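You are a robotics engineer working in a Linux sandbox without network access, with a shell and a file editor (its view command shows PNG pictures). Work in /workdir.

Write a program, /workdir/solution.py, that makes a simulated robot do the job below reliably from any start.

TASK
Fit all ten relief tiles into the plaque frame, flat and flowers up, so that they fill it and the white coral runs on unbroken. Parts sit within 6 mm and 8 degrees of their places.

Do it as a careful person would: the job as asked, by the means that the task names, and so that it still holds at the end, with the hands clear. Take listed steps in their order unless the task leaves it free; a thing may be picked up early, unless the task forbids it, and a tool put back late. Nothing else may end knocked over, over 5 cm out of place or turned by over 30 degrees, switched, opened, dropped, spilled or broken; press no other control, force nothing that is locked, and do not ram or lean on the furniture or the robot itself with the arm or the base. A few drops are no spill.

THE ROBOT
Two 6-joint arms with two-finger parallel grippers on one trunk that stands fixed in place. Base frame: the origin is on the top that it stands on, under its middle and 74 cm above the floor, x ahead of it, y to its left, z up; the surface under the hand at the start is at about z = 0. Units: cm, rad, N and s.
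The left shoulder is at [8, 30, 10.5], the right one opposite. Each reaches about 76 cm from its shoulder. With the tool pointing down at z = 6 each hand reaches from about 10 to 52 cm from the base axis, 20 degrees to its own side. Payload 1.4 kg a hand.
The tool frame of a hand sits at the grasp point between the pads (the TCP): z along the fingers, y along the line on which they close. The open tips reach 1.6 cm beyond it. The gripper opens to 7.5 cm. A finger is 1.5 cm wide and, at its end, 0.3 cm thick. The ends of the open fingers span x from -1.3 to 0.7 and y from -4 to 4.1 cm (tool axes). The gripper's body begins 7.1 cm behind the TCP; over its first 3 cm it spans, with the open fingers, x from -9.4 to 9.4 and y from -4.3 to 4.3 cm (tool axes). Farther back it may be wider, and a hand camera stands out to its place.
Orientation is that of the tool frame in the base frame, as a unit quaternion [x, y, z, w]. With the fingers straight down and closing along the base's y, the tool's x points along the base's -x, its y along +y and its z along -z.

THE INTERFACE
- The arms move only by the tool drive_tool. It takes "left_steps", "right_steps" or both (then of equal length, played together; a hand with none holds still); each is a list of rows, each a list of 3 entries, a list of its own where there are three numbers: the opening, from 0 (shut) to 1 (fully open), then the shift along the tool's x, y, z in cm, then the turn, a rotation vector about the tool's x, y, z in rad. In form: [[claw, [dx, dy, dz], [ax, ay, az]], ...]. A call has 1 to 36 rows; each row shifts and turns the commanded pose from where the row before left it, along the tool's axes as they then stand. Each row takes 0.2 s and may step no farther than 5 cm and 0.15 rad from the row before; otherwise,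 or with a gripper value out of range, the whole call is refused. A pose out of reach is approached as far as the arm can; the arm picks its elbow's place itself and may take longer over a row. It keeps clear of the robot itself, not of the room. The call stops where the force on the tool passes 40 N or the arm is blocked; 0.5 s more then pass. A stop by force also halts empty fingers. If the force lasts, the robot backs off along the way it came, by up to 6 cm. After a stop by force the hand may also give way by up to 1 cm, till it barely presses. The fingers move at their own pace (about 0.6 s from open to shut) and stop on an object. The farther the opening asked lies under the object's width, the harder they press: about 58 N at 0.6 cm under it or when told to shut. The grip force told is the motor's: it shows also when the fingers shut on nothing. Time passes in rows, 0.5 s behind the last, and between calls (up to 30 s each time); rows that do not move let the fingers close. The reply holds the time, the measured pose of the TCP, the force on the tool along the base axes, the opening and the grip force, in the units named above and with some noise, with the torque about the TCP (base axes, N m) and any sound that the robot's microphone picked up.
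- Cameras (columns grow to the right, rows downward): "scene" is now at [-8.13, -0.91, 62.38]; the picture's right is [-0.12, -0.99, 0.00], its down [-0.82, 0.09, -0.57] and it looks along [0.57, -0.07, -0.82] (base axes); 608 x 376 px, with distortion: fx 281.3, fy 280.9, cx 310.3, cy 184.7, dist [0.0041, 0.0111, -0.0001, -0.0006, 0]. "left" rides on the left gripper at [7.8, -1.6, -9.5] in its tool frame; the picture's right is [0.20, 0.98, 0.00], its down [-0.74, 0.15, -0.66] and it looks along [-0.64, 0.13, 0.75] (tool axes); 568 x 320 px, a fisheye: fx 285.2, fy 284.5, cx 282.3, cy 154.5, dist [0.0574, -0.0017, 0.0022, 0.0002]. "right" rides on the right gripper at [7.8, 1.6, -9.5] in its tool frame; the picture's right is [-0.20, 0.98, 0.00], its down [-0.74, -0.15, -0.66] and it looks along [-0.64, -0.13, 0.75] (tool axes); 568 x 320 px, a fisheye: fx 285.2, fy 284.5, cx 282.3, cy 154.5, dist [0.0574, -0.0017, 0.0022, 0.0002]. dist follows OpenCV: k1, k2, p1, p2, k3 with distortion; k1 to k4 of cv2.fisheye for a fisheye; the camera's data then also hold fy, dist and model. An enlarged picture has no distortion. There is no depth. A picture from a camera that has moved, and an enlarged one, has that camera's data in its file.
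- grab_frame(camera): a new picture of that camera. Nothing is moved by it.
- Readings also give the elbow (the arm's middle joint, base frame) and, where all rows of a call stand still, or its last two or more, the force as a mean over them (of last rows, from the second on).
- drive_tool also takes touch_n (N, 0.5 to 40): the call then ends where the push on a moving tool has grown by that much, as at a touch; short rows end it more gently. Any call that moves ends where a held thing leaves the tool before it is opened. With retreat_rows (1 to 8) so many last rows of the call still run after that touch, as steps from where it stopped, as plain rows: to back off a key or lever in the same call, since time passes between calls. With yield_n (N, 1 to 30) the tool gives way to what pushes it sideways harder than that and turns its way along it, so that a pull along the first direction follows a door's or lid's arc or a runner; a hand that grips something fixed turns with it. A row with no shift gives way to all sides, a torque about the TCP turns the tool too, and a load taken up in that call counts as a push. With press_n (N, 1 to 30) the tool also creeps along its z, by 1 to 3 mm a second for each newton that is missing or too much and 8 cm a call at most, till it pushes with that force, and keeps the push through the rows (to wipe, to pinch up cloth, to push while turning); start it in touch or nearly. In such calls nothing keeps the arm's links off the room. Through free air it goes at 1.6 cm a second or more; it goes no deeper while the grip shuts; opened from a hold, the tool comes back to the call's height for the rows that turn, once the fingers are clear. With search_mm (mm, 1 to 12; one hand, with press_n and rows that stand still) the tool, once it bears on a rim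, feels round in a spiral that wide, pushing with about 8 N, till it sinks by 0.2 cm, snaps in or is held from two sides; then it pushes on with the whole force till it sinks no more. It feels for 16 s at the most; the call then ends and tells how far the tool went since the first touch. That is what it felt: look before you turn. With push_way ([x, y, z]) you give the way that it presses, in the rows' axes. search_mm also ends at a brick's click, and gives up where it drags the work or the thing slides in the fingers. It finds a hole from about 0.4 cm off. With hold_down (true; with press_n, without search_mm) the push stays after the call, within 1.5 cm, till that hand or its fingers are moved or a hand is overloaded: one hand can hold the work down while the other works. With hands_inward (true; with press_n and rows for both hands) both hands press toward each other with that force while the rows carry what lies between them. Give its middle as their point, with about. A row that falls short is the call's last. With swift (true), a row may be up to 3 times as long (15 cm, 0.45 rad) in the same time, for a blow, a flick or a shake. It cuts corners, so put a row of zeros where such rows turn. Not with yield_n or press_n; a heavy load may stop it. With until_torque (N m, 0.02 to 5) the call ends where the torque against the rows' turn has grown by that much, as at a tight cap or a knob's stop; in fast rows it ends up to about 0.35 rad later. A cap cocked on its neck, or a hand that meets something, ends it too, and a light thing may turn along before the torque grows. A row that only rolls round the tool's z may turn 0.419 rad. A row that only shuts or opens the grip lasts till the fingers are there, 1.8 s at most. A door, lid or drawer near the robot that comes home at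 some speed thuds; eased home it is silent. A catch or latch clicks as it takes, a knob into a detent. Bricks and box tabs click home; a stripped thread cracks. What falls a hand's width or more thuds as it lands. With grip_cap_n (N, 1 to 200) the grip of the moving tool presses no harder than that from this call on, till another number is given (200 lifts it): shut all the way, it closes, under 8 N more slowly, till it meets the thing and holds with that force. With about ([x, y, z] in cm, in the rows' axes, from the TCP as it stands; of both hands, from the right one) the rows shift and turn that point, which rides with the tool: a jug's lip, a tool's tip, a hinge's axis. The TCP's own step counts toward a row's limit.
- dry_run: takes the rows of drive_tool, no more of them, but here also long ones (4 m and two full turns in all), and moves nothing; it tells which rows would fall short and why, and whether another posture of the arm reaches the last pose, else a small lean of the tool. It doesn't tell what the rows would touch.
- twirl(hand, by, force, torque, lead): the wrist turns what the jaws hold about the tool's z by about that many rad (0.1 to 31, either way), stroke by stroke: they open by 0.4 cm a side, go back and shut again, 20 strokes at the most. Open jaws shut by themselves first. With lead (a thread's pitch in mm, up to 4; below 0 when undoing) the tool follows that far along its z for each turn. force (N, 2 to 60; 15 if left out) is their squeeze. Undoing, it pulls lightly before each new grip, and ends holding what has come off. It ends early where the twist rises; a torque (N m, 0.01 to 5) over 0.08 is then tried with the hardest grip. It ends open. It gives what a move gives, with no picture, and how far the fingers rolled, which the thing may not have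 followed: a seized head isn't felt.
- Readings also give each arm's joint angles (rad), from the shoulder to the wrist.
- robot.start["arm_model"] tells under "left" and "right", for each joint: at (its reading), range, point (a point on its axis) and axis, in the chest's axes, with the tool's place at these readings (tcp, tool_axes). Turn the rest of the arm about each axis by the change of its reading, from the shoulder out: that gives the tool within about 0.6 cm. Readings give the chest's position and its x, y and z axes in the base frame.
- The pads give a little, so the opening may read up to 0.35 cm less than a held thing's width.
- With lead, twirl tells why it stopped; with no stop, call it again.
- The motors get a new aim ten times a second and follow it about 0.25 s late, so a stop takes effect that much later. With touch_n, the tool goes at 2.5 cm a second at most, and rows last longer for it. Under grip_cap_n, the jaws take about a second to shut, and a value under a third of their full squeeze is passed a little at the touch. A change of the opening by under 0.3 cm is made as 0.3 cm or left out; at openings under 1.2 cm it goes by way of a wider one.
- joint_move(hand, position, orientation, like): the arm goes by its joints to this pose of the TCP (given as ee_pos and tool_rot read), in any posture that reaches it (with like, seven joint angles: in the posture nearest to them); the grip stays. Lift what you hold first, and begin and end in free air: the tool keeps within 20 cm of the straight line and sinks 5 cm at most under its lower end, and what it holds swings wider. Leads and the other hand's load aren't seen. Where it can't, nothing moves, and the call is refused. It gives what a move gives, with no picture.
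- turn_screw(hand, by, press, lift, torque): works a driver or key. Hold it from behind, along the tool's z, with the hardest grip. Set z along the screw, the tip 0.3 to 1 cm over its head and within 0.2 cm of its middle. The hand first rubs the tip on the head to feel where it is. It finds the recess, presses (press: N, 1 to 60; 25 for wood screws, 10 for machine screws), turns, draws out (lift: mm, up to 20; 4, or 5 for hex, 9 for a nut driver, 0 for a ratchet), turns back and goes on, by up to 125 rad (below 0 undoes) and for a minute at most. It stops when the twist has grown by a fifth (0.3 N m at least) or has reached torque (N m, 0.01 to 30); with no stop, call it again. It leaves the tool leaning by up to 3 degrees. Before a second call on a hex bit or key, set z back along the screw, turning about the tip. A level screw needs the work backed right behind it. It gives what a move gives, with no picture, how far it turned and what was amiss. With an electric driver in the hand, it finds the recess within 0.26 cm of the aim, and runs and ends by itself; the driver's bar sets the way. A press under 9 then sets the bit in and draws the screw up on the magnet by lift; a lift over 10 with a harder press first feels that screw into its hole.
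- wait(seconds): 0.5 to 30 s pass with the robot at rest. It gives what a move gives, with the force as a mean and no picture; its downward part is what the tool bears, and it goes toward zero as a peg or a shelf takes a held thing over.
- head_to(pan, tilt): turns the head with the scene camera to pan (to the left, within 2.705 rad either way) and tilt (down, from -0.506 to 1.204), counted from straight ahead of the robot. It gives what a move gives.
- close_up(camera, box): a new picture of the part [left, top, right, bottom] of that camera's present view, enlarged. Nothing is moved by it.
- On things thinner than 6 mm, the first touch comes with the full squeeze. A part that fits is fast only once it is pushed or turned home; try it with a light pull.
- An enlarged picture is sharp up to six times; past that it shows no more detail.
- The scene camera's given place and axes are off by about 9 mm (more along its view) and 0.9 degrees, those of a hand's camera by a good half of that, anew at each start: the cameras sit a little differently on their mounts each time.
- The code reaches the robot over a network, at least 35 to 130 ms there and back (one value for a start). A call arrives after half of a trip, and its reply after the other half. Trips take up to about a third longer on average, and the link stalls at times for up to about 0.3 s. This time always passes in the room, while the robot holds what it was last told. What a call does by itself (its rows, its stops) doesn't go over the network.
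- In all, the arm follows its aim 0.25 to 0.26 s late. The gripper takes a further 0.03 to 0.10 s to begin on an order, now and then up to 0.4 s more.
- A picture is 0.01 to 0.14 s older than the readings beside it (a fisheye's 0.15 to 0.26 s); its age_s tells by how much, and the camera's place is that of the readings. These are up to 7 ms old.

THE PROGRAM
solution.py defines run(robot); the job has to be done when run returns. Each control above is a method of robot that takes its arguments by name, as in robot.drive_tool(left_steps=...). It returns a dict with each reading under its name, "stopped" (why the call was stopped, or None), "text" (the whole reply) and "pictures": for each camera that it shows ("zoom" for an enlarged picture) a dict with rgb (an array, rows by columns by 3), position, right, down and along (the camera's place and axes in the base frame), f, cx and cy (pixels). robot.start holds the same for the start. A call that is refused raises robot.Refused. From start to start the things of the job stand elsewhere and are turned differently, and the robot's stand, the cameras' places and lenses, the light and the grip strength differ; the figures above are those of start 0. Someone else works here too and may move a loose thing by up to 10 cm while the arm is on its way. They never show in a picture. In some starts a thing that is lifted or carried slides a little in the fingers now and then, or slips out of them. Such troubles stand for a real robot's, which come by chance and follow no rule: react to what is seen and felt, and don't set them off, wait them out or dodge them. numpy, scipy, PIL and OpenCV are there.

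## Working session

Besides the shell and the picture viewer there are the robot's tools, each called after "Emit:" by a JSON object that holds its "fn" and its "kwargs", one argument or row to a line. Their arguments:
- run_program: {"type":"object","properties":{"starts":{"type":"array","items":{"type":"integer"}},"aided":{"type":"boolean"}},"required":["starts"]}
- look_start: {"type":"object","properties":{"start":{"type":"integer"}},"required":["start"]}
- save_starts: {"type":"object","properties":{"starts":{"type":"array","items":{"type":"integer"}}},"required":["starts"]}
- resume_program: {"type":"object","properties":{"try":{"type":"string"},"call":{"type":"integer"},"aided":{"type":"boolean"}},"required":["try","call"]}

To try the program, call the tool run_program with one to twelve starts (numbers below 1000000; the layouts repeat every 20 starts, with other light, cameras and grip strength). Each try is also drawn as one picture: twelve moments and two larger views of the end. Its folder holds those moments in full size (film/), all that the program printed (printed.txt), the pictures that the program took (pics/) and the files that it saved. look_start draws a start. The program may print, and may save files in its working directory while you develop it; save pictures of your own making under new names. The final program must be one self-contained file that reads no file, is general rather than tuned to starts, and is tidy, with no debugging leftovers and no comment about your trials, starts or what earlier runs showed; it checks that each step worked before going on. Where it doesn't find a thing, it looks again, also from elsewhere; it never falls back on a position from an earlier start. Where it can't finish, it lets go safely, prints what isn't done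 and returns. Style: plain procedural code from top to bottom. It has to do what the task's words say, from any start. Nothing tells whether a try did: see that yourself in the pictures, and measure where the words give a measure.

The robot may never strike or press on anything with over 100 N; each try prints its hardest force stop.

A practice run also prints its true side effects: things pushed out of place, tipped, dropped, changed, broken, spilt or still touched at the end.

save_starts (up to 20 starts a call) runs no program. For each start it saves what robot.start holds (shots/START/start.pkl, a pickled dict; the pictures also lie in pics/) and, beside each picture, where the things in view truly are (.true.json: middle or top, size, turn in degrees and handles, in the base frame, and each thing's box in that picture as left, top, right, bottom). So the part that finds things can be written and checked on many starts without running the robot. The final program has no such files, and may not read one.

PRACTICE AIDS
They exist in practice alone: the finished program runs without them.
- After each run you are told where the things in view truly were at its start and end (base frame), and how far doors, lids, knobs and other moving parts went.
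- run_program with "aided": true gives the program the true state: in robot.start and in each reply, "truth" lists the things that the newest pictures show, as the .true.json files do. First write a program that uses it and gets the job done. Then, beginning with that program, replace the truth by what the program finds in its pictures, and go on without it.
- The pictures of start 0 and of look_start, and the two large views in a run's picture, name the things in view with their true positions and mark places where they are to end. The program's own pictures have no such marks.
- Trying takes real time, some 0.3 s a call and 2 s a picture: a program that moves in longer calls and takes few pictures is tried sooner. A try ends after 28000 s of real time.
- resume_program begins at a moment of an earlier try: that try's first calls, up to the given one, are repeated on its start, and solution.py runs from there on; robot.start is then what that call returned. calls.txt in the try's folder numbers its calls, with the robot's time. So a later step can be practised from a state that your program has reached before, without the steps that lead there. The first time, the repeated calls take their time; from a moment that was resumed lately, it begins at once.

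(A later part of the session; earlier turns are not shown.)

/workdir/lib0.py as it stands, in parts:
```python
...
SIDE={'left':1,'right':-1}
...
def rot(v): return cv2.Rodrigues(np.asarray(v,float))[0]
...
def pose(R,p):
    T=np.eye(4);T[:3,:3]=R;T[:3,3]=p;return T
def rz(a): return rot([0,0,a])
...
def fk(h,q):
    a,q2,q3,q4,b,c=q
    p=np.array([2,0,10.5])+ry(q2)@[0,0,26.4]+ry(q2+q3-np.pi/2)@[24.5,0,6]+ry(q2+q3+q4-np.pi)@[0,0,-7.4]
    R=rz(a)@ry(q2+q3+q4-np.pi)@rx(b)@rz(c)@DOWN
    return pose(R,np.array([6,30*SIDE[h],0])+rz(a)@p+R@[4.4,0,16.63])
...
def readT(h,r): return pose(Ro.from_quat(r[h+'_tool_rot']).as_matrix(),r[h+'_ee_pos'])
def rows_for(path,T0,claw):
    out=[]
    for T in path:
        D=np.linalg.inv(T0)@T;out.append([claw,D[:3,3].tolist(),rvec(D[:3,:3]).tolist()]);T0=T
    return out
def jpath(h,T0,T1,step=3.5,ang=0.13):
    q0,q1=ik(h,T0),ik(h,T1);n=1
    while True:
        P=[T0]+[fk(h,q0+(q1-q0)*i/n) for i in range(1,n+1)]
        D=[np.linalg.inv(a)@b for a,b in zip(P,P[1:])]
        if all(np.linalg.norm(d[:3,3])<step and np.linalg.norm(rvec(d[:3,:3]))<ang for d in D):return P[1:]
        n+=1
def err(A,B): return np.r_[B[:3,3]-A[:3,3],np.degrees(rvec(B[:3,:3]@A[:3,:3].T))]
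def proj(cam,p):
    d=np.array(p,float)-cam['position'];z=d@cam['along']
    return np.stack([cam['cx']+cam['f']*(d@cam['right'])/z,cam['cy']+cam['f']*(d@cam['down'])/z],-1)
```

View /workdir/pics/a.png

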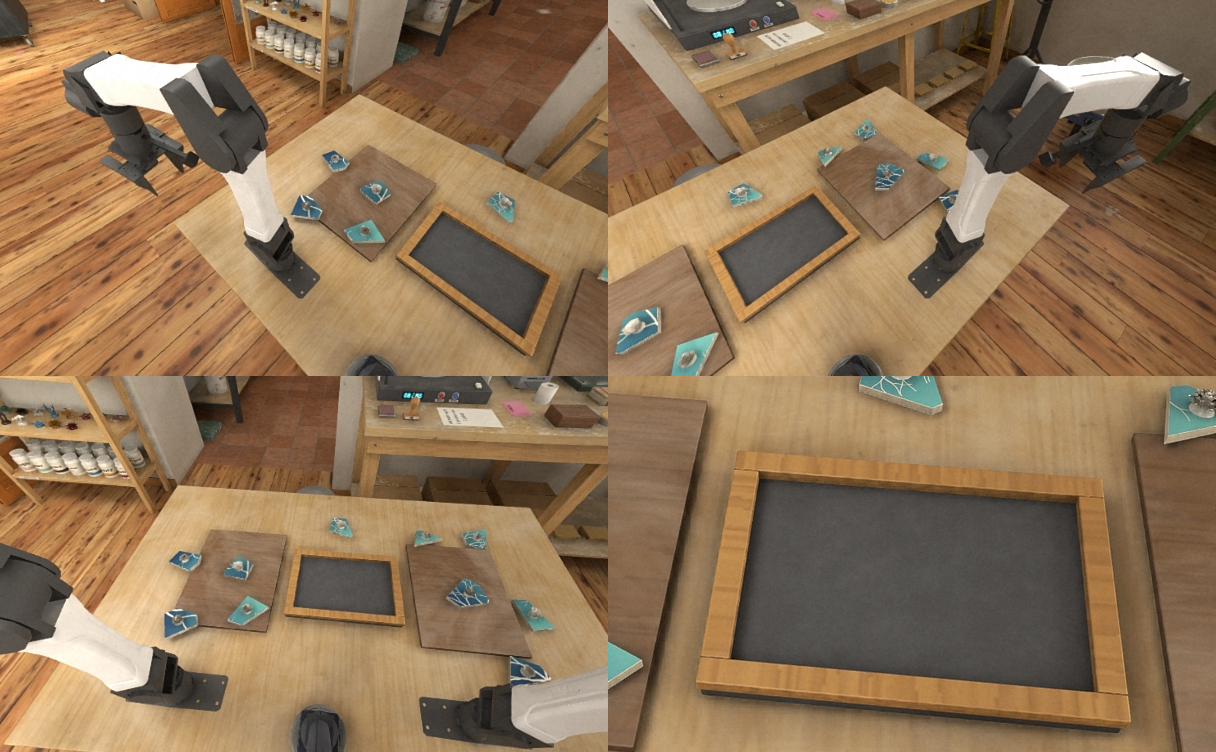

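View /workdir/pics/b.png

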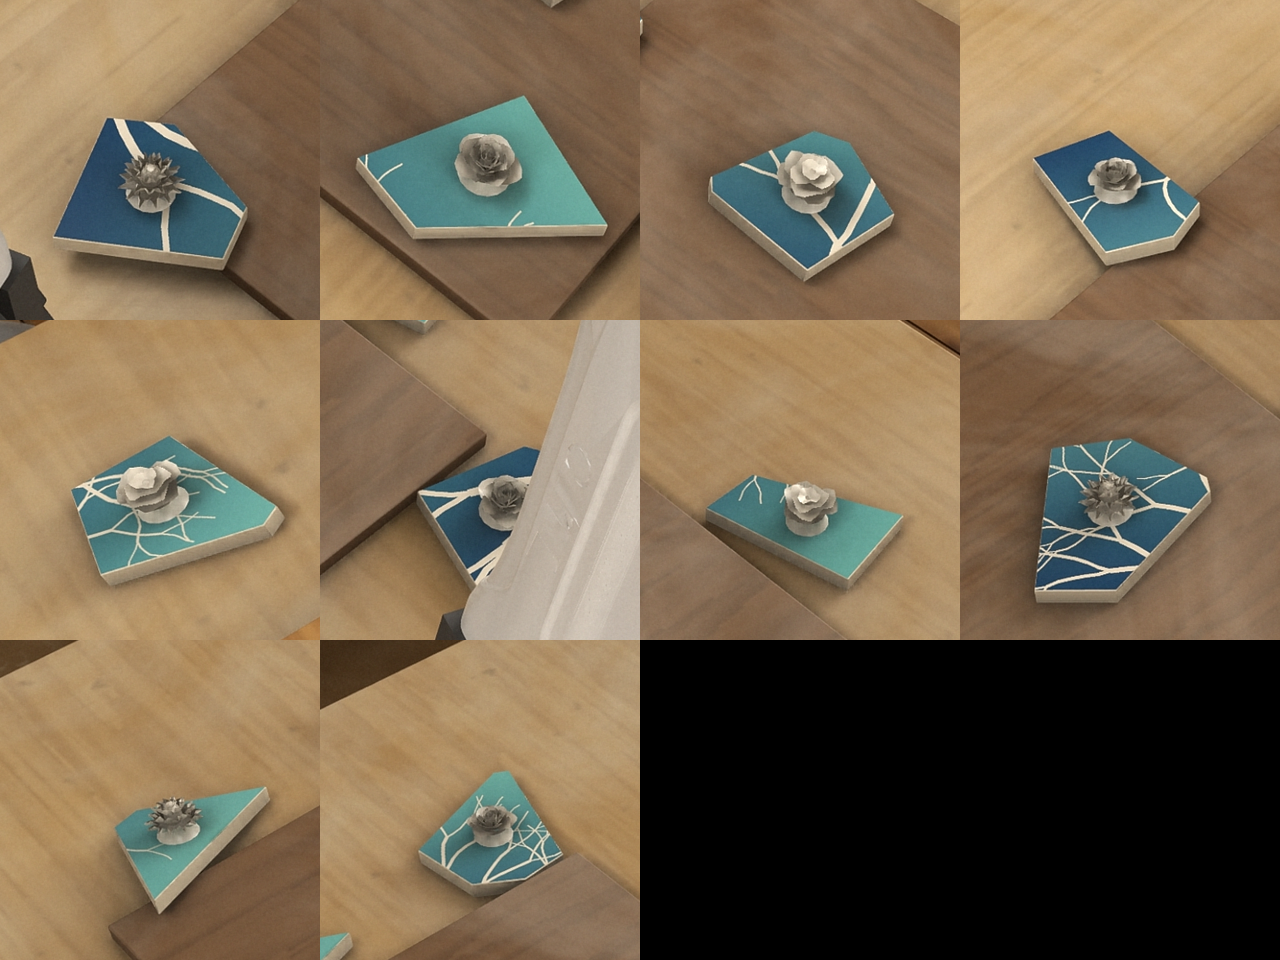

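```bash
cd /workdir; cat lib0.py > solution.py; cat >> solution.py <<'EOF'
def run(robot):
    s=robot.start
    cmd={h:readT(h,s) for h in SIDE}
    def go(h,T,claw=1,**k):
        P=jpath(h,cmd[h],T)
        for i in range(0,len(P),36):
            r=robot.drive_tool(**{h+'_steps':rows_for(P[i:i+36],cmd[h],claw)},**k);cmd[h]=P[i:i+36][-1]
        return r
    for h in SIDE:
        r=go(h,fk(h,[SIDE[h]*2.3,0.3,1.45,1.3,0,0]))
        print(h,r['stopped'],r['t'],r[h+'_ee_pos'],'err',err(cmd[h],readT(h,r)))
    out=[]
    fy=[t for t in s['truth'] if t['name']=='plaque frame'][0]['centre'][1]
    for side,pan in ((1,0.75),(-1,-0.65),(0,fy/45)):
        robot.head_to(pan=pan,tilt=0.9)
        r=robot.grab_frame(camera='scene');cam=r['pictures']['scene'];things=r['truth']
        out.append(('wide',cam,things))
        for t in things:
            c=t['centre']
            if t['name']=='relief tile' and (c[1]>fy)==(side>0) and side: w=80
            elif t['name']=='plaque frame' and side==0: w=170
            else: continue
            u,v=proj(cam,c)
            r=robot.close_up(camera='scene',box=[int(u-w/2),int(v-w*.31),int(u+w/2),int(v+w*.31)])
            out.append(('zoom',r['pictures']['zoom'],t))
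    pickle.dump(out,open('out.pkl','wb'))
EOF
```

```text
(no output)
```

Emit:
{"fn": "run_program", "kwargs": {
  "starts": [1,2,3,4,5,9,14,18],
  "aided": true
}}

```text
start 1: the program ran to its end; ended at 17 s after 19 calls; force stops 0; side effects: none; picture: runs/005_start1/film.png
truly, at the start (base frame, cm): plaque frame middle [35.0, 6.0, 1.2], turned -90.0 degrees; relief tile middle [19.8, 46.9, 2.4], turned 109.0 degrees; relief tile middle [23.8, 29.1, 2.2], turned -114.0 degrees; relief tile middle [37.0, 35.0, 2.4], turned -65.0 degrees; relief tile middle [39.7, 48.7, 2.1], turned -144.0 degrees; relief tile middle [55.1, 25.7, 2.0], turned 102.0 degrees; relief tile middle [22.2, -17.5, 2.2], turned 43.0 degrees; relief tile middle [24.4, -40.0, 2.1], turned 3.0 degrees; relief tile middle [34.2, -27.2, 2.4], turned -130.0 degrees; relief tile middle [56.1, -16.6, 1.7], turned 41.0 degrees; relief tile middle [49.2, -40.5, 1.7], turned 54.0 degrees; second tile board middle [35.7, -25.1, 0.5], turned -87.0 degrees; tile board middle [36.0, 36.0, 0.5], turned -90.0 degrees
truly, at the end (base frame, cm): plaque frame middle [35.0, 6.0, 1.2], turned -90.0 degrees; relief tile middle [19.8, 46.9, 2.4], turned 109.0 degrees; relief tile middle [23.8, 29.1, 2.2], turned -114.0 degrees; relief tile middle [37.0, 35.0, 2.4], turned -65.0 degrees; relief tile middle [39.7, 48.7, 2.1], turned -144.0 degrees; relief tile middle [55.1, 25.7, 2.0], turned 102.0 degrees; relief tile middle [22.2, -17.5, 2.2], turned 43.0 degrees; relief tile middle [24.4, -40.0, 2.1], turned 3.0 degrees; relief tile middle [34.2, -27.2, 2.4], turned -130.0 degrees; relief tile middle [56.1, -16.6, 1.7], turned 41.0 degrees; relief tile middle [49.2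, -40.5, 1.7], turned 54.0 degrees
left None 5.2 [-15.67, 54.33, 12.82] err [ 0.181 -0.126 -0.106  0.047 -0.246 -0.099]
right None 10.5 [-15.74, -54.57, 12.73] err [ 0.111 -0.114 -0.196  0.157 -0.155 -0.015]

start 2: the program ran to its end; ended at 16 s after 19 calls; force stops 0; side effects: none; picture: runs/005_start2/film.png
truly, at the start (base frame, cm): plaque frame middle [30.0, 16.0, 1.2], turned -90.0 degrees; relief tile middle [17.1, 57.2, 2.4], turned -104.0 degrees; relief tile middle [18.8, 39.1, 2.2], turned -114.0 degrees; relief tile middle [32.0, 45.0, 2.4], turned -65.0 degrees; relief tile middle [48.0, 58.4, 1.9], turned -144.0 degrees; relief tile middle [49.8, 30.0, 1.4], turned -98.0 degrees; relief tile middle [18.0, -5.7, 2.2], turned 40.0 degrees; relief tile middle [24.0, -30.8, 1.4], turned 97.0 degrees; relief tile middle [29.4, -16.0, 2.4], turned -133.0 degrees; relief tile middle [51.7, -1.9, 1.4], turned -38.0 degrees; relief tile middle [47.1, -23.6, 2.2], turned -86.0 degrees; tile board middle [31.0, 46.0, 0.5], turned -90.0 degrees; second tile board middle [31.0, -14.0, 0.5], turned -90.0 degrees
truly, at the end (base frame, cm): plaque frame middle [30.0, 16.0, 1.2], turned -90.0 degrees; relief tile middle [17.1, 57.2, 2.4], turned -104.0 degrees; relief tile middle [18.8, 39.1, 2.2], turned -114.0 degrees; relief tile middle [32.0, 45.0, 2.4], turned -65.0 degrees; relief tile middle [48.0, 58.4, 1.9], turned -144.0 degrees; relief tile middle [49.8, 30.0, 1.4], turned -98.0 degrees; relief tile middle [18.0, -5.7, 2.2], turned 40.0 degrees; relief tile middle [24.0, -30.8, 1.4], turned 97.0 degrees; relief tile middle [29.4, -16.0, 2.4], turned -133.0 degrees; relief tile middle [51.7, -1.9, 1.4], turned -38.0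 degrees; relief tile middle [47.1, -23.6, 2.2], turned -86.0 degrees
left None 4.2 [-15.81, 54.4, 13.15] err [ 0.041 -0.056  0.224  0.138 -0.03  -0.246]
right None 9.4 [-15.97, -54.53, 13.0] err [-0.119 -0.074  0.074  0.314  0.041 -0.131]

start 3: the program ran to its end; ended at 18 s after 19 calls; force stops 0; side effects: none; picture: runs/005_start3/film.png
truly, at the start (base frame, cm): plaque frame middle [35.0, 6.0, 1.2], turned -90.0 degrees; relief tile middle [23.3, 43.9, 2.4], turned -6.0 degrees; relief tile middle [23.8, 29.1, 2.2], turned -114.0 degrees; relief tile middle [37.0, 35.0, 2.4], turned -65.0 degrees; relief tile middle [36.1, 53.2, 1.2], turned 101.0 degrees; relief tile middle [54.0, 28.6, 2.1], turned -178.0 degrees; relief tile middle [20.6, -17.9, 2.2], turned 44.0 degrees; relief tile middle [18.8, -36.0, 2.4], turned -96.0 degrees; relief tile middle [32.8, -27.3, 2.4], turned -128.0 degrees; relief tile middle [51.4, -20.5, 2.0], turned 112.0 degrees; relief tile middle [49.2, -39.3, 1.8], turned -15.0 degrees; second tile board middle [34.3, -25.2, 0.5], turned -86.0 degrees; tile board middle [36.0, 36.0, 0.5], turned -90.0 degrees
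truly, at the end (base frame, cm): plaque frame middle [35.0, 6.0, 1.2], turned -90.0 degrees; relief tile middle [23.3, 43.9, 2.4], turned -6.0 degrees; relief tile middle [23.8, 29.1, 2.2], turned -114.0 degrees; relief tile middle [37.0, 35.0, 2.4], turned -65.0 degrees; relief tile middle [36.1, 53.2, 1.2], turned 101.0 degrees; relief tile middle [54.0, 28.6, 2.1], turned -178.0 degrees; relief tile middle [20.6, -17.9, 2.2], turned 44.0 degrees; relief tile middle [18.8, -36.0, 2.4], turned -96.0 degrees; relief tile middle [32.8, -27.3, 2.4], turned -128.0 degrees; relief tile middle [51.4, -20.5, 2.0], turned 112.0 degrees; relief tile middle [49.2, -39.3, 1.8], turned -15.0 degrees
left None 5.2 [-15.68, 54.26, 12.98] err [ 0.171 -0.196  0.054 -0.152 -0.157  0.119]
right None 10.5 [-15.63, -54.57, 12.74] err [ 0.221 -0.114 -0.186  0.266 -0.106  0.085]

start 4: the program ran to its end; ended at 17 s after 19 calls; force stops 0; side effects: none; picture: runs/005_start4/film.png
truly, at the start (base frame, cm): plaque frame middle [30.0, 11.0, 1.2], turned -90.0 degrees; relief tile middle [15.8, 52.4, 2.4], turned -111.0 degrees; relief tile middle [18.8, 34.1, 2.2], turned -114.0 degrees; relief tile middle [32.0, 40.0, 2.4], turned -65.0 degrees; relief tile middle [41.9, 55.1, 1.9], turned 170.0 degrees; relief tile middle [51.9, 26.1, 1.4], turned 10.0 degrees; relief tile middle [16.7, -12.1, 2.2], turned 39.0 degrees; relief tile middle [15.5, -22.3, 2.4], turned 80.0 degrees; relief tile middle [28.1, -22.4, 2.4], turned -133.0 degrees; relief tile middle [52.6, -21.9, 1.4], turned 89.0 degrees; relief tile middle [48.7, -6.2, 1.7], turned -52.0 degrees; second tile board middle [29.7, -20.4, 0.5], turned -90.0 degrees; tile board middle [31.0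, 41.0, 0.5], turned -90.0 degrees
truly, at the end (base frame, cm): plaque frame middle [30.0, 11.0, 1.2], turned -90.0 degrees; relief tile middle [15.8, 52.4, 2.4], turned -111.0 degrees; relief tile middle [18.8, 34.1, 2.2], turned -114.0 degrees; relief tile middle [32.0, 40.0, 2.4], turned -65.0 degrees; relief tile middle [41.9, 55.1, 1.9], turned 170.0 degrees; relief tile middle [51.9, 26.1, 1.4], turned 10.0 degrees; relief tile middle [16.7, -12.1, 2.2], turned 39.0 degrees; relief tile middle [15.5, -22.3, 2.4], turned 80.0 degrees; relief tile middle [28.1, -22.4, 2.4], turned -133.0 degrees; relief tile middle [52.6, -21.9, 1.4], turned 89.0 degrees; relief tile middle [48.7, -6.2, 1.7], turned -52.0 degrees
left None 5.2 [-15.79, 54.67, 12.97] err [ 0.061  0.214  0.044 -0.269 -0.099 -0.236]
right None 10.4 [-15.64, -54.37, 12.84] err [ 0.211  0.086 -0.086 -0.149 -0.286  0.255]

start 5: the program ran to its end; ended at 16 s after 19 calls; force stops 0; side effects: none; picture: runs/005_start5/film.png
truly, at the start (base frame, cm): plaque frame middle [35.0, 16.0, 1.2], turned -90.0 degrees; relief tile middle [23.7, 56.4, 2.4], turned -66.0 degrees; relief tile middle [25.2, 40.6, 2.2], turned -117.0 degrees; relief tile middle [38.7, 45.8, 2.4], turned -68.0 degrees; relief tile middle [57.5, 53.1, 1.7], turned 150.0 degrees; relief tile middle [54.7, 29.8, 1.4], turned 163.0 degrees; relief tile middle [23.0, -6.3, 2.2], turned 40.0 degrees; relief tile middle [21.5, -24.3, 2.4], turned -109.0 degrees; relief tile middle [34.6, -16.4, 2.4], turned -132.0 degrees; relief tile middle [56.2, -7.8, 1.4], turned -57.0 degrees; relief tile middle [49.6, -30.8, 1.2], turned -133.0 degrees; second tile board middle [36.1, -14.4, 0.5], turned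 -89.0 degrees; tile board middle [37.8, 46.9, 0.5], turned -93.0 degrees
truly, at the end (base frame, cm): plaque frame middle [35.0, 16.0, 1.2], turned -90.0 degrees; relief tile middle [23.7, 56.4, 2.4], turned -66.0 degrees; relief tile middle [25.2, 40.6, 2.2], turned -117.0 degrees; relief tile middle [38.7, 45.8, 2.4], turned -68.0 degrees; relief tile middle [57.5, 53.1, 1.7], turned 150.0 degrees; relief tile middle [54.7, 29.8, 1.4], turned 163.0 degrees; relief tile middle [23.0, -6.3, 2.2], turned 40.0 degrees; relief tile middle [21.5, -24.3, 2.4], turned -109.0 degrees; relief tile middle [34.6, -16.4, 2.4], turned -132.0 degrees; relief tile middle [56.2, -7.8, 1.4], turned -57.0 degrees; relief tile middle [49.6, -30.8, 1.2], turned -133.0 degrees
left None 4.2 [-15.79, 54.32, 13.06] err [ 0.061 -0.136  0.134 -0.066  0.061 -0.132]
right None 9.5 [-15.71, -54.38, 12.94] err [ 0.141  0.076  0.014  0.16  -0.148  0.137]

start 9: the program ran to its end; ended at 17 s after 19 calls; force stops 0; side effects: none; picture: runs/005_start9/film.png
truly, at the start (base frame, cm): plaque frame middle [30.0, 11.0, 1.2], turned -90.0 degrees; relief tile middle [19.3, 51.1, 2.4], turned -107.0 degrees; relief tile middle [19.5, 36.8, 2.2], turned -118.0 degrees; relief tile middle [33.0, 41.9, 2.4], turned -68.0 degrees; relief tile middle [45.1, 53.5, 2.2], turned 152.0 degrees; relief tile middle [51.9, 24.0, 1.4], turned 177.0 degrees; relief tile middle [16.5, -11.7, 2.2], turned 38.0 degrees; relief tile middle [39.4, -26.1, 2.4], turned 6.0 degrees; relief tile middle [27.6, -22.2, 2.4], turned -134.0 degrees; relief tile middle [49.3, -16.4, 1.4], turned -120.0 degrees; relief tile middle [31.6, -36.2, 1.2], turned -90.0 degrees; second tile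 board middle [29.3, -20.3, 0.5], turned -91.0 degrees; tile board middle [32.1, 43.0, 0.5], turned -93.0 degrees
truly, at the end (base frame, cm): plaque frame middle [30.0, 11.0, 1.2], turned -90.0 degrees; relief tile middle [19.3, 51.1, 2.4], turned -107.0 degrees; relief tile middle [19.5, 36.8, 2.2], turned -118.0 degrees; relief tile middle [33.0, 41.9, 2.4], turned -68.0 degrees; relief tile middle [45.1, 53.5, 2.2], turned 152.0 degrees; relief tile middle [51.9, 24.0, 1.4], turned 177.0 degrees; relief tile middle [16.5, -11.7, 2.2], turned 38.0 degrees; relief tile middle [39.4, -26.1, 2.4], turned 6.0 degrees; relief tile middle [27.6, -22.2, 2.4], turned -134.0 degrees; relief tile middle [49.3, -16.4, 1.4], turned -120.0 degrees; relief tile middle [31.6, -36.2, 1.2], turned -90.0 degrees
left None 5.2 [-15.87, 54.37, 12.79] err [-0.019 -0.086 -0.136 -0.052 -0.202  0.01 ]
right None 10.4 [-15.85, -54.53, 12.97] err [ 0.001 -0.074  0.044  0.113 -0.044  0.134]

start 14: the program ran to its end; ended at 17 s after 19 calls; force stops 0; side effects: none; picture: runs/005_start14/film.png
truly, at the start (base frame, cm): plaque frame middle [35.0, 6.0, 1.2], turned -90.0 degrees; relief tile middle [19.2, 45.8, 2.0], turned 59.0 degrees; relief tile middle [25.8, 29.8, 2.2], turned -111.0 degrees; relief tile middle [38.6, 36.5, 2.4], turned -62.0 degrees; relief tile middle [40.9, 50.6, 2.0], turned -132.0 degrees; relief tile middle [54.0, 12.5, 1.4], turned 54.0 degrees; relief tile middle [24.1, -27.7, 2.2], turned 77.0 degrees; relief tile middle [20.3, -39.1, 2.1], turned 103.0 degrees; relief tile middle [36.2, -26.6, 2.4], turned -131.0 degrees; relief tile middle [55.0, -25.8, 2.1], turned 160.0 degrees; relief tile middle [31.9, -40.8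, 1.2], turned 92.0 degrees; second tile board middle [37.8, -24.6, 0.5], turned -88.0 degrees; tile board middle [37.6, 37.4, 0.5], turned -86.0 degrees
truly, at the end (base frame, cm): plaque frame middle [35.0, 6.0, 1.2], turned -90.0 degrees; relief tile middle [19.2, 45.8, 2.0], turned 59.0 degrees; relief tile middle [25.8, 29.8, 2.2], turned -111.0 degrees; relief tile middle [38.6, 36.5, 2.4], turned -62.0 degrees; relief tile middle [40.9, 50.6, 2.0], turned -132.0 degrees; relief tile middle [54.0, 12.5, 1.4], turned 54.0 degrees; relief tile middle [24.1, -27.7, 2.2], turned 77.0 degrees; relief tile middle [20.3, -39.1, 2.1], turned 103.0 degrees; relief tile middle [36.2, -26.6, 2.4], turned -131.0 degrees; relief tile middle [55.0, -25.8, 2.1], turned 160.0 degrees; relief tile middle [31.9, -40.8, 1.2], turned 92.0 degrees
left None 5.2 [-15.76, 54.49, 13.07] err [ 0.091  0.034  0.144 -0.008 -0.09  -0.139]
right None 10.5 [-15.91, -54.5, 12.74] err [-0.059 -0.044 -0.186  0.301 -0.222 -0.273]

start 18: the program ran to its end; ended at 17 s after 19 calls; force stops 0; side effects: none; picture: runs/005_start18/film.png
truly, at the start (base frame, cm): plaque frame middle [35.0, 6.0, 1.2], turned -90.0 degrees; relief tile middle [25.1, 42.0, 2.4], turned 79.0 degrees; relief tile middle [23.8, 29.1, 2.2], turned -114.0 degrees; relief tile middle [37.0, 35.0, 2.4], turned -65.0 degrees; relief tile middle [57.3, 29.9, 1.2], turned 151.0 degrees; relief tile middle [54.4, 0.2, 1.4], turned 112.0 degrees; relief tile middle [23.0, -15.7, 2.2], turned 40.0 degrees; relief tile middle [24.2, -41.2, 1.4], turned 73.0 degrees; relief tile middle [34.4, -26.0, 2.4], turned -133.0 degrees; relief tile middle [53.4, -12.1, 2.1], turned -74.0 degrees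; relief tile middle [55.9, -25.7, 1.7], turned 135.0 degrees; second tile board middle [36.0, -24.0, 0.5], turned -90.0 degrees; tile board middle [36.0, 36.0, 0.5], turned -90.0 degrees
truly, at the end (base frame, cm): plaque frame middle [35.0, 6.0, 1.2], turned -90.0 degrees; relief tile middle [25.1, 42.0, 2.4], turned 79.0 degrees; relief tile middle [23.8, 29.1, 2.2], turned -114.0 degrees; relief tile middle [37.0, 35.0, 2.4], turned -65.0 degrees; relief tile middle [57.3, 29.9, 1.2], turned 151.0 degrees; relief tile middle [54.4, 0.2, 1.4], turned 112.0 degrees; relief tile middle [23.0, -15.7, 2.2], turned 40.0 degrees; relief tile middle [24.2, -41.2, 1.4], turned 73.0 degrees; relief tile middle [34.4, -26.0, 2.4], turned -133.0 degrees; relief tile middle [53.4, -12.1, 2.1], turned -74.0 degrees; relief tile middle [55.9, -25.7, 1.7], turned 135.0 degrees
left None 5.2 [-15.71, 54.44, 13.0] err [ 0.141 -0.016  0.074 -0.204 -0.259  0.013]
right None 10.4 [-15.65, -54.38, 12.69] err [ 0.201  0.076 -0.236  0.208 -0.257  0.092]
```

```bash
cd /workdir; ls runs
```

```text
002_start1
003_start0
004_start0
005_start1
005_start14
005_start18
005_start2
005_start3
005_start4
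005_start5
005_start9
```

```bash
cd /workdir; cat > rect.py <<'EOF'
from lib0 import *
import glob
SIZES=[[7.3,7.4,2.7],[6.6,7.8,2.4],[8.3,8.1,2.8],[5.7,8.8,2.4],[7.8,9.8,2.8],[9.6,6.0,2.4],[5.3,8.5,2.8],[7.8,9.6,2.7],[10.4,5.7,2.7],[7.7,9.5,2.4]]
def load():
    D=[]
    for f in sorted(glob.glob('runs/00[45]_start*/out.pkl')):
        for k,c,t in pickle.load(open(f,'rb')):
            if k=='zoom': D.append((f,c,t,SIZES.index(t['size']) if t['size'] in SIZES else -1))
    return D
def rectify(c,T,half=7,res=0.05):
    g=np.arange(-half,half,res)+res/2
    X,Y=np.meshgrid(g,-g);P=np.stack([X,Y,0*X],-1)@T[:3,:3].T+T[:3,3]
    uv=proj(c,P).astype(np.float32)
    return cv2.remap(c['rgb'],uv[...,0],uv[...,1],cv2.INTER_LINEAR)
if __name__=='__main__':
    D=load();rows=[]
    for i in range(10):
        v=[(c,t) for f,c,t,k in D if k==i and t['tilt']==0]
        print(i,len(v))
        ims=[rectify(c,pose(rz(np.radians(t['yaw'])),[*t['centre'][:2],t['foot_top_z'][0]+0.8]),7.5,0.075) for c,t in v[-3:]]
        while len(ims)<3: ims.append(ims[0]*0)
        rows.append(np.hstack(ims))
    cv2.imwrite('pics/a.png',np.hstack([np.vstack(rows[:5]),np.vstack(rows[5:])])[...,::-1])
EOF
python3 rect.py
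```

```text
0 8
1 9
2 9
3 3
4 7
5 9
6 7
7 9
8 4
9 5
```

View /workdir/pics/a.png

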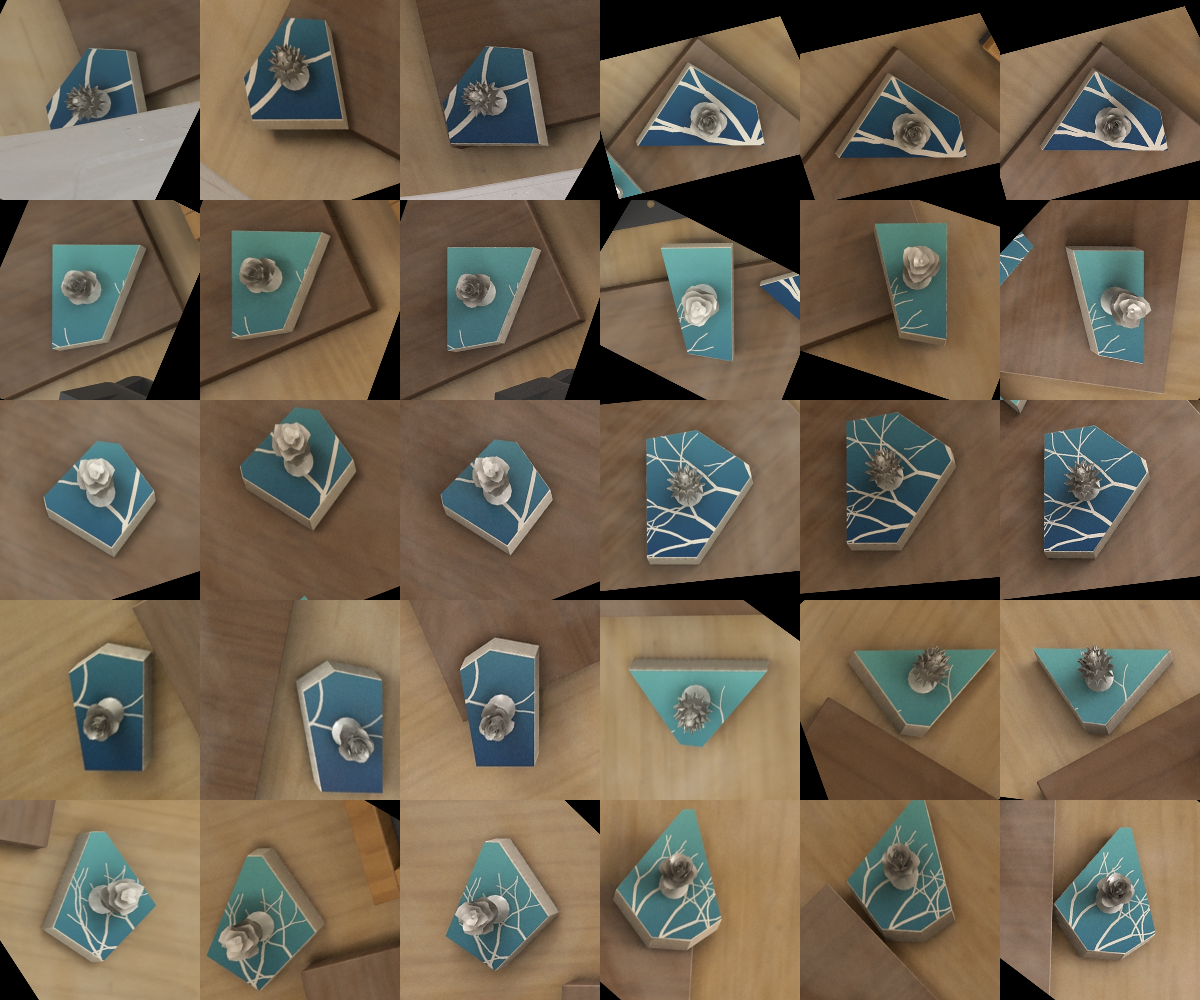

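```bash
cd /workdir; cat > ba.py <<'EOF'
from rect import *
from scipy.optimize import least_squares
from scipy.sparse import lil_matrix
G=[[(451,144),(540,144),(529,50),(484,46),(442,105)],
[(53,347),(108,340),(140,245),(53,245)],
[(113,548),(153,493),(120,444),(97,441),(45,494)],
[(475,766),(536,766),(536,653),(495,648),(460,669)],
[(98,963),(156,903),(106,832),(90,834),(52,935)],
[(1040,150),(1166,150),(1160,114),(1093,71)],
[(902,331),(947,338),(947,223),(876,223)],
[(647,557),(696,557),(751,478),(746,462),(697,430),(647,436)],
[(1084,722),(1105,724),(1170,649),(1034,649)],
[(1082,948),(1123,951),(1155,936),(1131,826),(1114,828),(1058,908)]]
def init():
    V=[]
    for g in G:
        v=np.array(g,float)*[.075,-.075];V.append(v-(v.max(0)+v.min(0))/2)
    return V
def blue(c):
    a=c['rgb'].astype(np.float32);return cv2.GaussianBlur((a[...,2]+a[...,1])/2-a[...,0],(0,0),0.7)
def to3(v): return np.c_[v,np.zeros(len(v))]
def edges(c,b,T,v,R):
    out=[]
    for e in range(len(v)):
        p,q=v[e],v[(e+1)%len(v)];L=np.linalg.norm(q-p);n=max(int(L/0.12),3)
        t=np.linspace(0.12/L,1-0.12/L,n)[:,None]
        uv=proj(c,to3(p+(q-p)*t)@T[:3,:3].T+T[:3,3]);d=uv[-1]-uv[0];d/=np.linalg.norm(d);nr=np.array([-d[1],d[0]])
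        s=np.arange(-R-2,R+2.01,.5);P=(uv[:,None]+s[None,:,None]*nr).astype(np.float32)
        pr=cv2.remap(b,P[...,0],P[...,1],cv2.INTER_LINEAR)
        g=pr[:,:-4]-pr[:,4:];g=g*(pr[:,:-4]>15);k=g[:,2:-2].argmax(1)+2;i=np.arange(n)
        a,m,z=g[i,k-1],g[i,k],g[i,k+1];off=s[k+2]+.5*np.clip(.5*(a-z)/(a-2*m+z-1e-6),-1,1)
        ok=m>22
        for j in np.where(ok)[0]: out.append((e,*(uv[j]+off[j]*nr)))
    return np.array(out).reshape(-1,3)
def resid(c,T,v,E):
    uv=proj(c,to3(v)@T[:3,:3].T+T[:3,3]);e=E[:,0].astype(int);a=uv[e];d=uv[(e+1)%len(v)]-a
    d/=np.linalg.norm(d,axis=1)[:,None];w=E[:,1:]-a
    return -w[:,0]*d[:,1]+w[:,1]*d[:,0]
def upd(T,x): return pose(rot(x[3:])@T[:3,:3],T[:3,3]+x[:3])
def fit(c,b,T,v,Rs=(12,7,4)):
    for R in Rs:
        E=edges(c,b,T,v,R)
        x=least_squares(lambda x:resid(c,upd(T,[x[0],x[1],0,0,0,x[2]]),v,E),np.zeros(3),loss='cauchy',f_scale=R/4).x
        T=upd(T,[x[0],x[1],0,0,0,x[2]])
    return T
def start(c,t,v):
    T=pose(rz(np.radians(t['yaw'])),[*t['centre'][:2],t['foot_top_z'][0]+0.8])
    im=rectify(c,T,10,.1).astype(np.float32);m=((im[...,2]+im[...,1])/2-im[...,0]>20).astype(np.float32)
    tm=np.zeros((120,120),np.uint8);cv2.fillPoly(tm,[np.round(v*[10,-10]+59.5).astype(np.int32)],1)
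    s=cv2.matchTemplate(m,tm.astype(np.float32)-.4,cv2.TM_CCORR);j,i=np.unravel_index(s.argmax(),s.shape)
    return T@pose(np.eye(3),[(i-40)*.1,-(j-40)*.1,0])
if __name__=='__main__':
    D=load();V=init();TEX=[]
    for i in range(10):
        v=V[i];views=[]
        for f,c,t,k in D:
            if k==i and t['tilt']==0:
                b=blue(c);views.append([c,b,fit(c,b,start(c,t,v),v)])
        base=[w[2] for w in views]
        for R in (6,4,3):
            Es=[edges(c,b,T,v,R) for c,b,T in views];n=len(v)
            def fun(x):
                vv=v+x[:2*n].reshape(n,2);r=[(x[:2*n].reshape(n,2)*.3).ravel()]
                for j,(c,b,T) in enumerate(views):
                    U=upd(T,x[2*n+6*j:2*n+6*j+6]);r.append(resid(c,U,vv,Es[j]))
                    r.append(np.r_[(U[2,3]-base[j][2,3])*2,U[:2,2]/.015*1])
                return np.concatenate(r)
            x=least_squares(fun,np.zeros(2*n+6*len(views)),loss='cauchy',f_scale=.7,max_nfev=25).x
            v=v+x[:2*n].reshape(n,2)
            for j,w in enumerate(views): w[2]=upd(w[2],x[2*n+6*j:2*n+6*j+6])
        V[i]=v
        r=np.concatenate([resid(c,T,v,E) for (c,b,T),E in zip(views,Es)])
        print(i,np.ptp(v,axis=0),SIZES[i],'mad px',np.median(abs(r)).round(2),v.round(2).tolist())
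        TEX.append(np.median([rectify(c,T,6,.025) for c,b,T in views],0).astype(np.uint8))
    pickle.dump((V,TEX),open('shape0.pkl','wb'))
    ims=[]
    for v,t in zip(V,TEX):
        t=t.copy();cv2.polylines(t,[np.round((v*[40,-40]+239.5)*16).astype(np.int32)],True,(255,0,0),1,cv2.LINE_AA,4);ims.append(t[20:460,10:470])
    ims+=[ims[0]*0]*2
    cv2.imwrite('pics/a.png',np.vstack([np.hstack(ims[i*4:i*4+4]) for i in range(3)])[...,::-1])
EOF
time python3 ba.py
```

```text
0 [7.265 7.396] [7.3, 7.4, 2.7] mad px 0.13 [[-2.97, -3.99], [3.72, -4.09], [2.56, 3.08], [-0.28, 3.3], [-3.55, -0.98]]
1 [6.525 7.821] [6.6, 7.8, 2.4] mad px 0.06 [[-3.29, -3.95], [0.43, -3.23], [3.16, 3.87], [-3.36, 3.79]]
2 [8.663 7.994] [8.3, 8.1, 2.8] mad px 0.06 [[0.75, -3.83], [4.07, 0.28], [1.66, 3.9], [-0.0, 4.16], [-4.59, -0.24]]
3 [5.593 8.745] [5.7, 8.8, 2.4] mad px 0.1 [[-1.51, -4.26], [2.8, -4.33], [2.9, 3.76], [-0.43, 4.41], [-2.69, 2.9]]
4 [7.701 9.619] [7.8, 9.8, 2.8] mad px 0.09 [[-0.31, -4.94], [3.62, -0.81], [-0.21, 4.68], [-1.28, 4.68], [-4.08, -2.43]]
5 [9.503 6.009] [9.6, 6.0, 2.4] mad px 0.08 [[-4.68, -3.1], [4.82, -3.18], [4.22, -0.2], [-0.63, 2.82]]
6 [5.27 8.53] [5.3, 8.5, 2.8] mad px 0.08 [[-0.63, -3.62], [2.69, -4.23], [2.69, 4.29], [-2.58, 4.3]]
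7 [7.811 9.523] [7.8, 9.6, 2.7] mad px 0.09 [[-3.95, -4.61], [-0.23, -4.66], [3.86, 1.27], [3.38, 2.46], [-0.08, 4.86], [-3.86, 4.25]]
8 [10.356  5.752] [10.4, 5.7, 2.7] mad px 0.07 [[-1.2, -2.72], [0.48, -2.92], [5.33, 2.78], [-5.02, 2.84]]
9 [7.613 9.458] [7.7, 9.5, 2.4] mad px 0.09 [[-1.53, -4.61], [1.3, -4.82], [3.56, -3.3], [1.68, 4.63], [0.83, 4.64], [-4.05, -1.09]]
real	0m10.784s
user	0m19.702s
sys	0m0.255s
```

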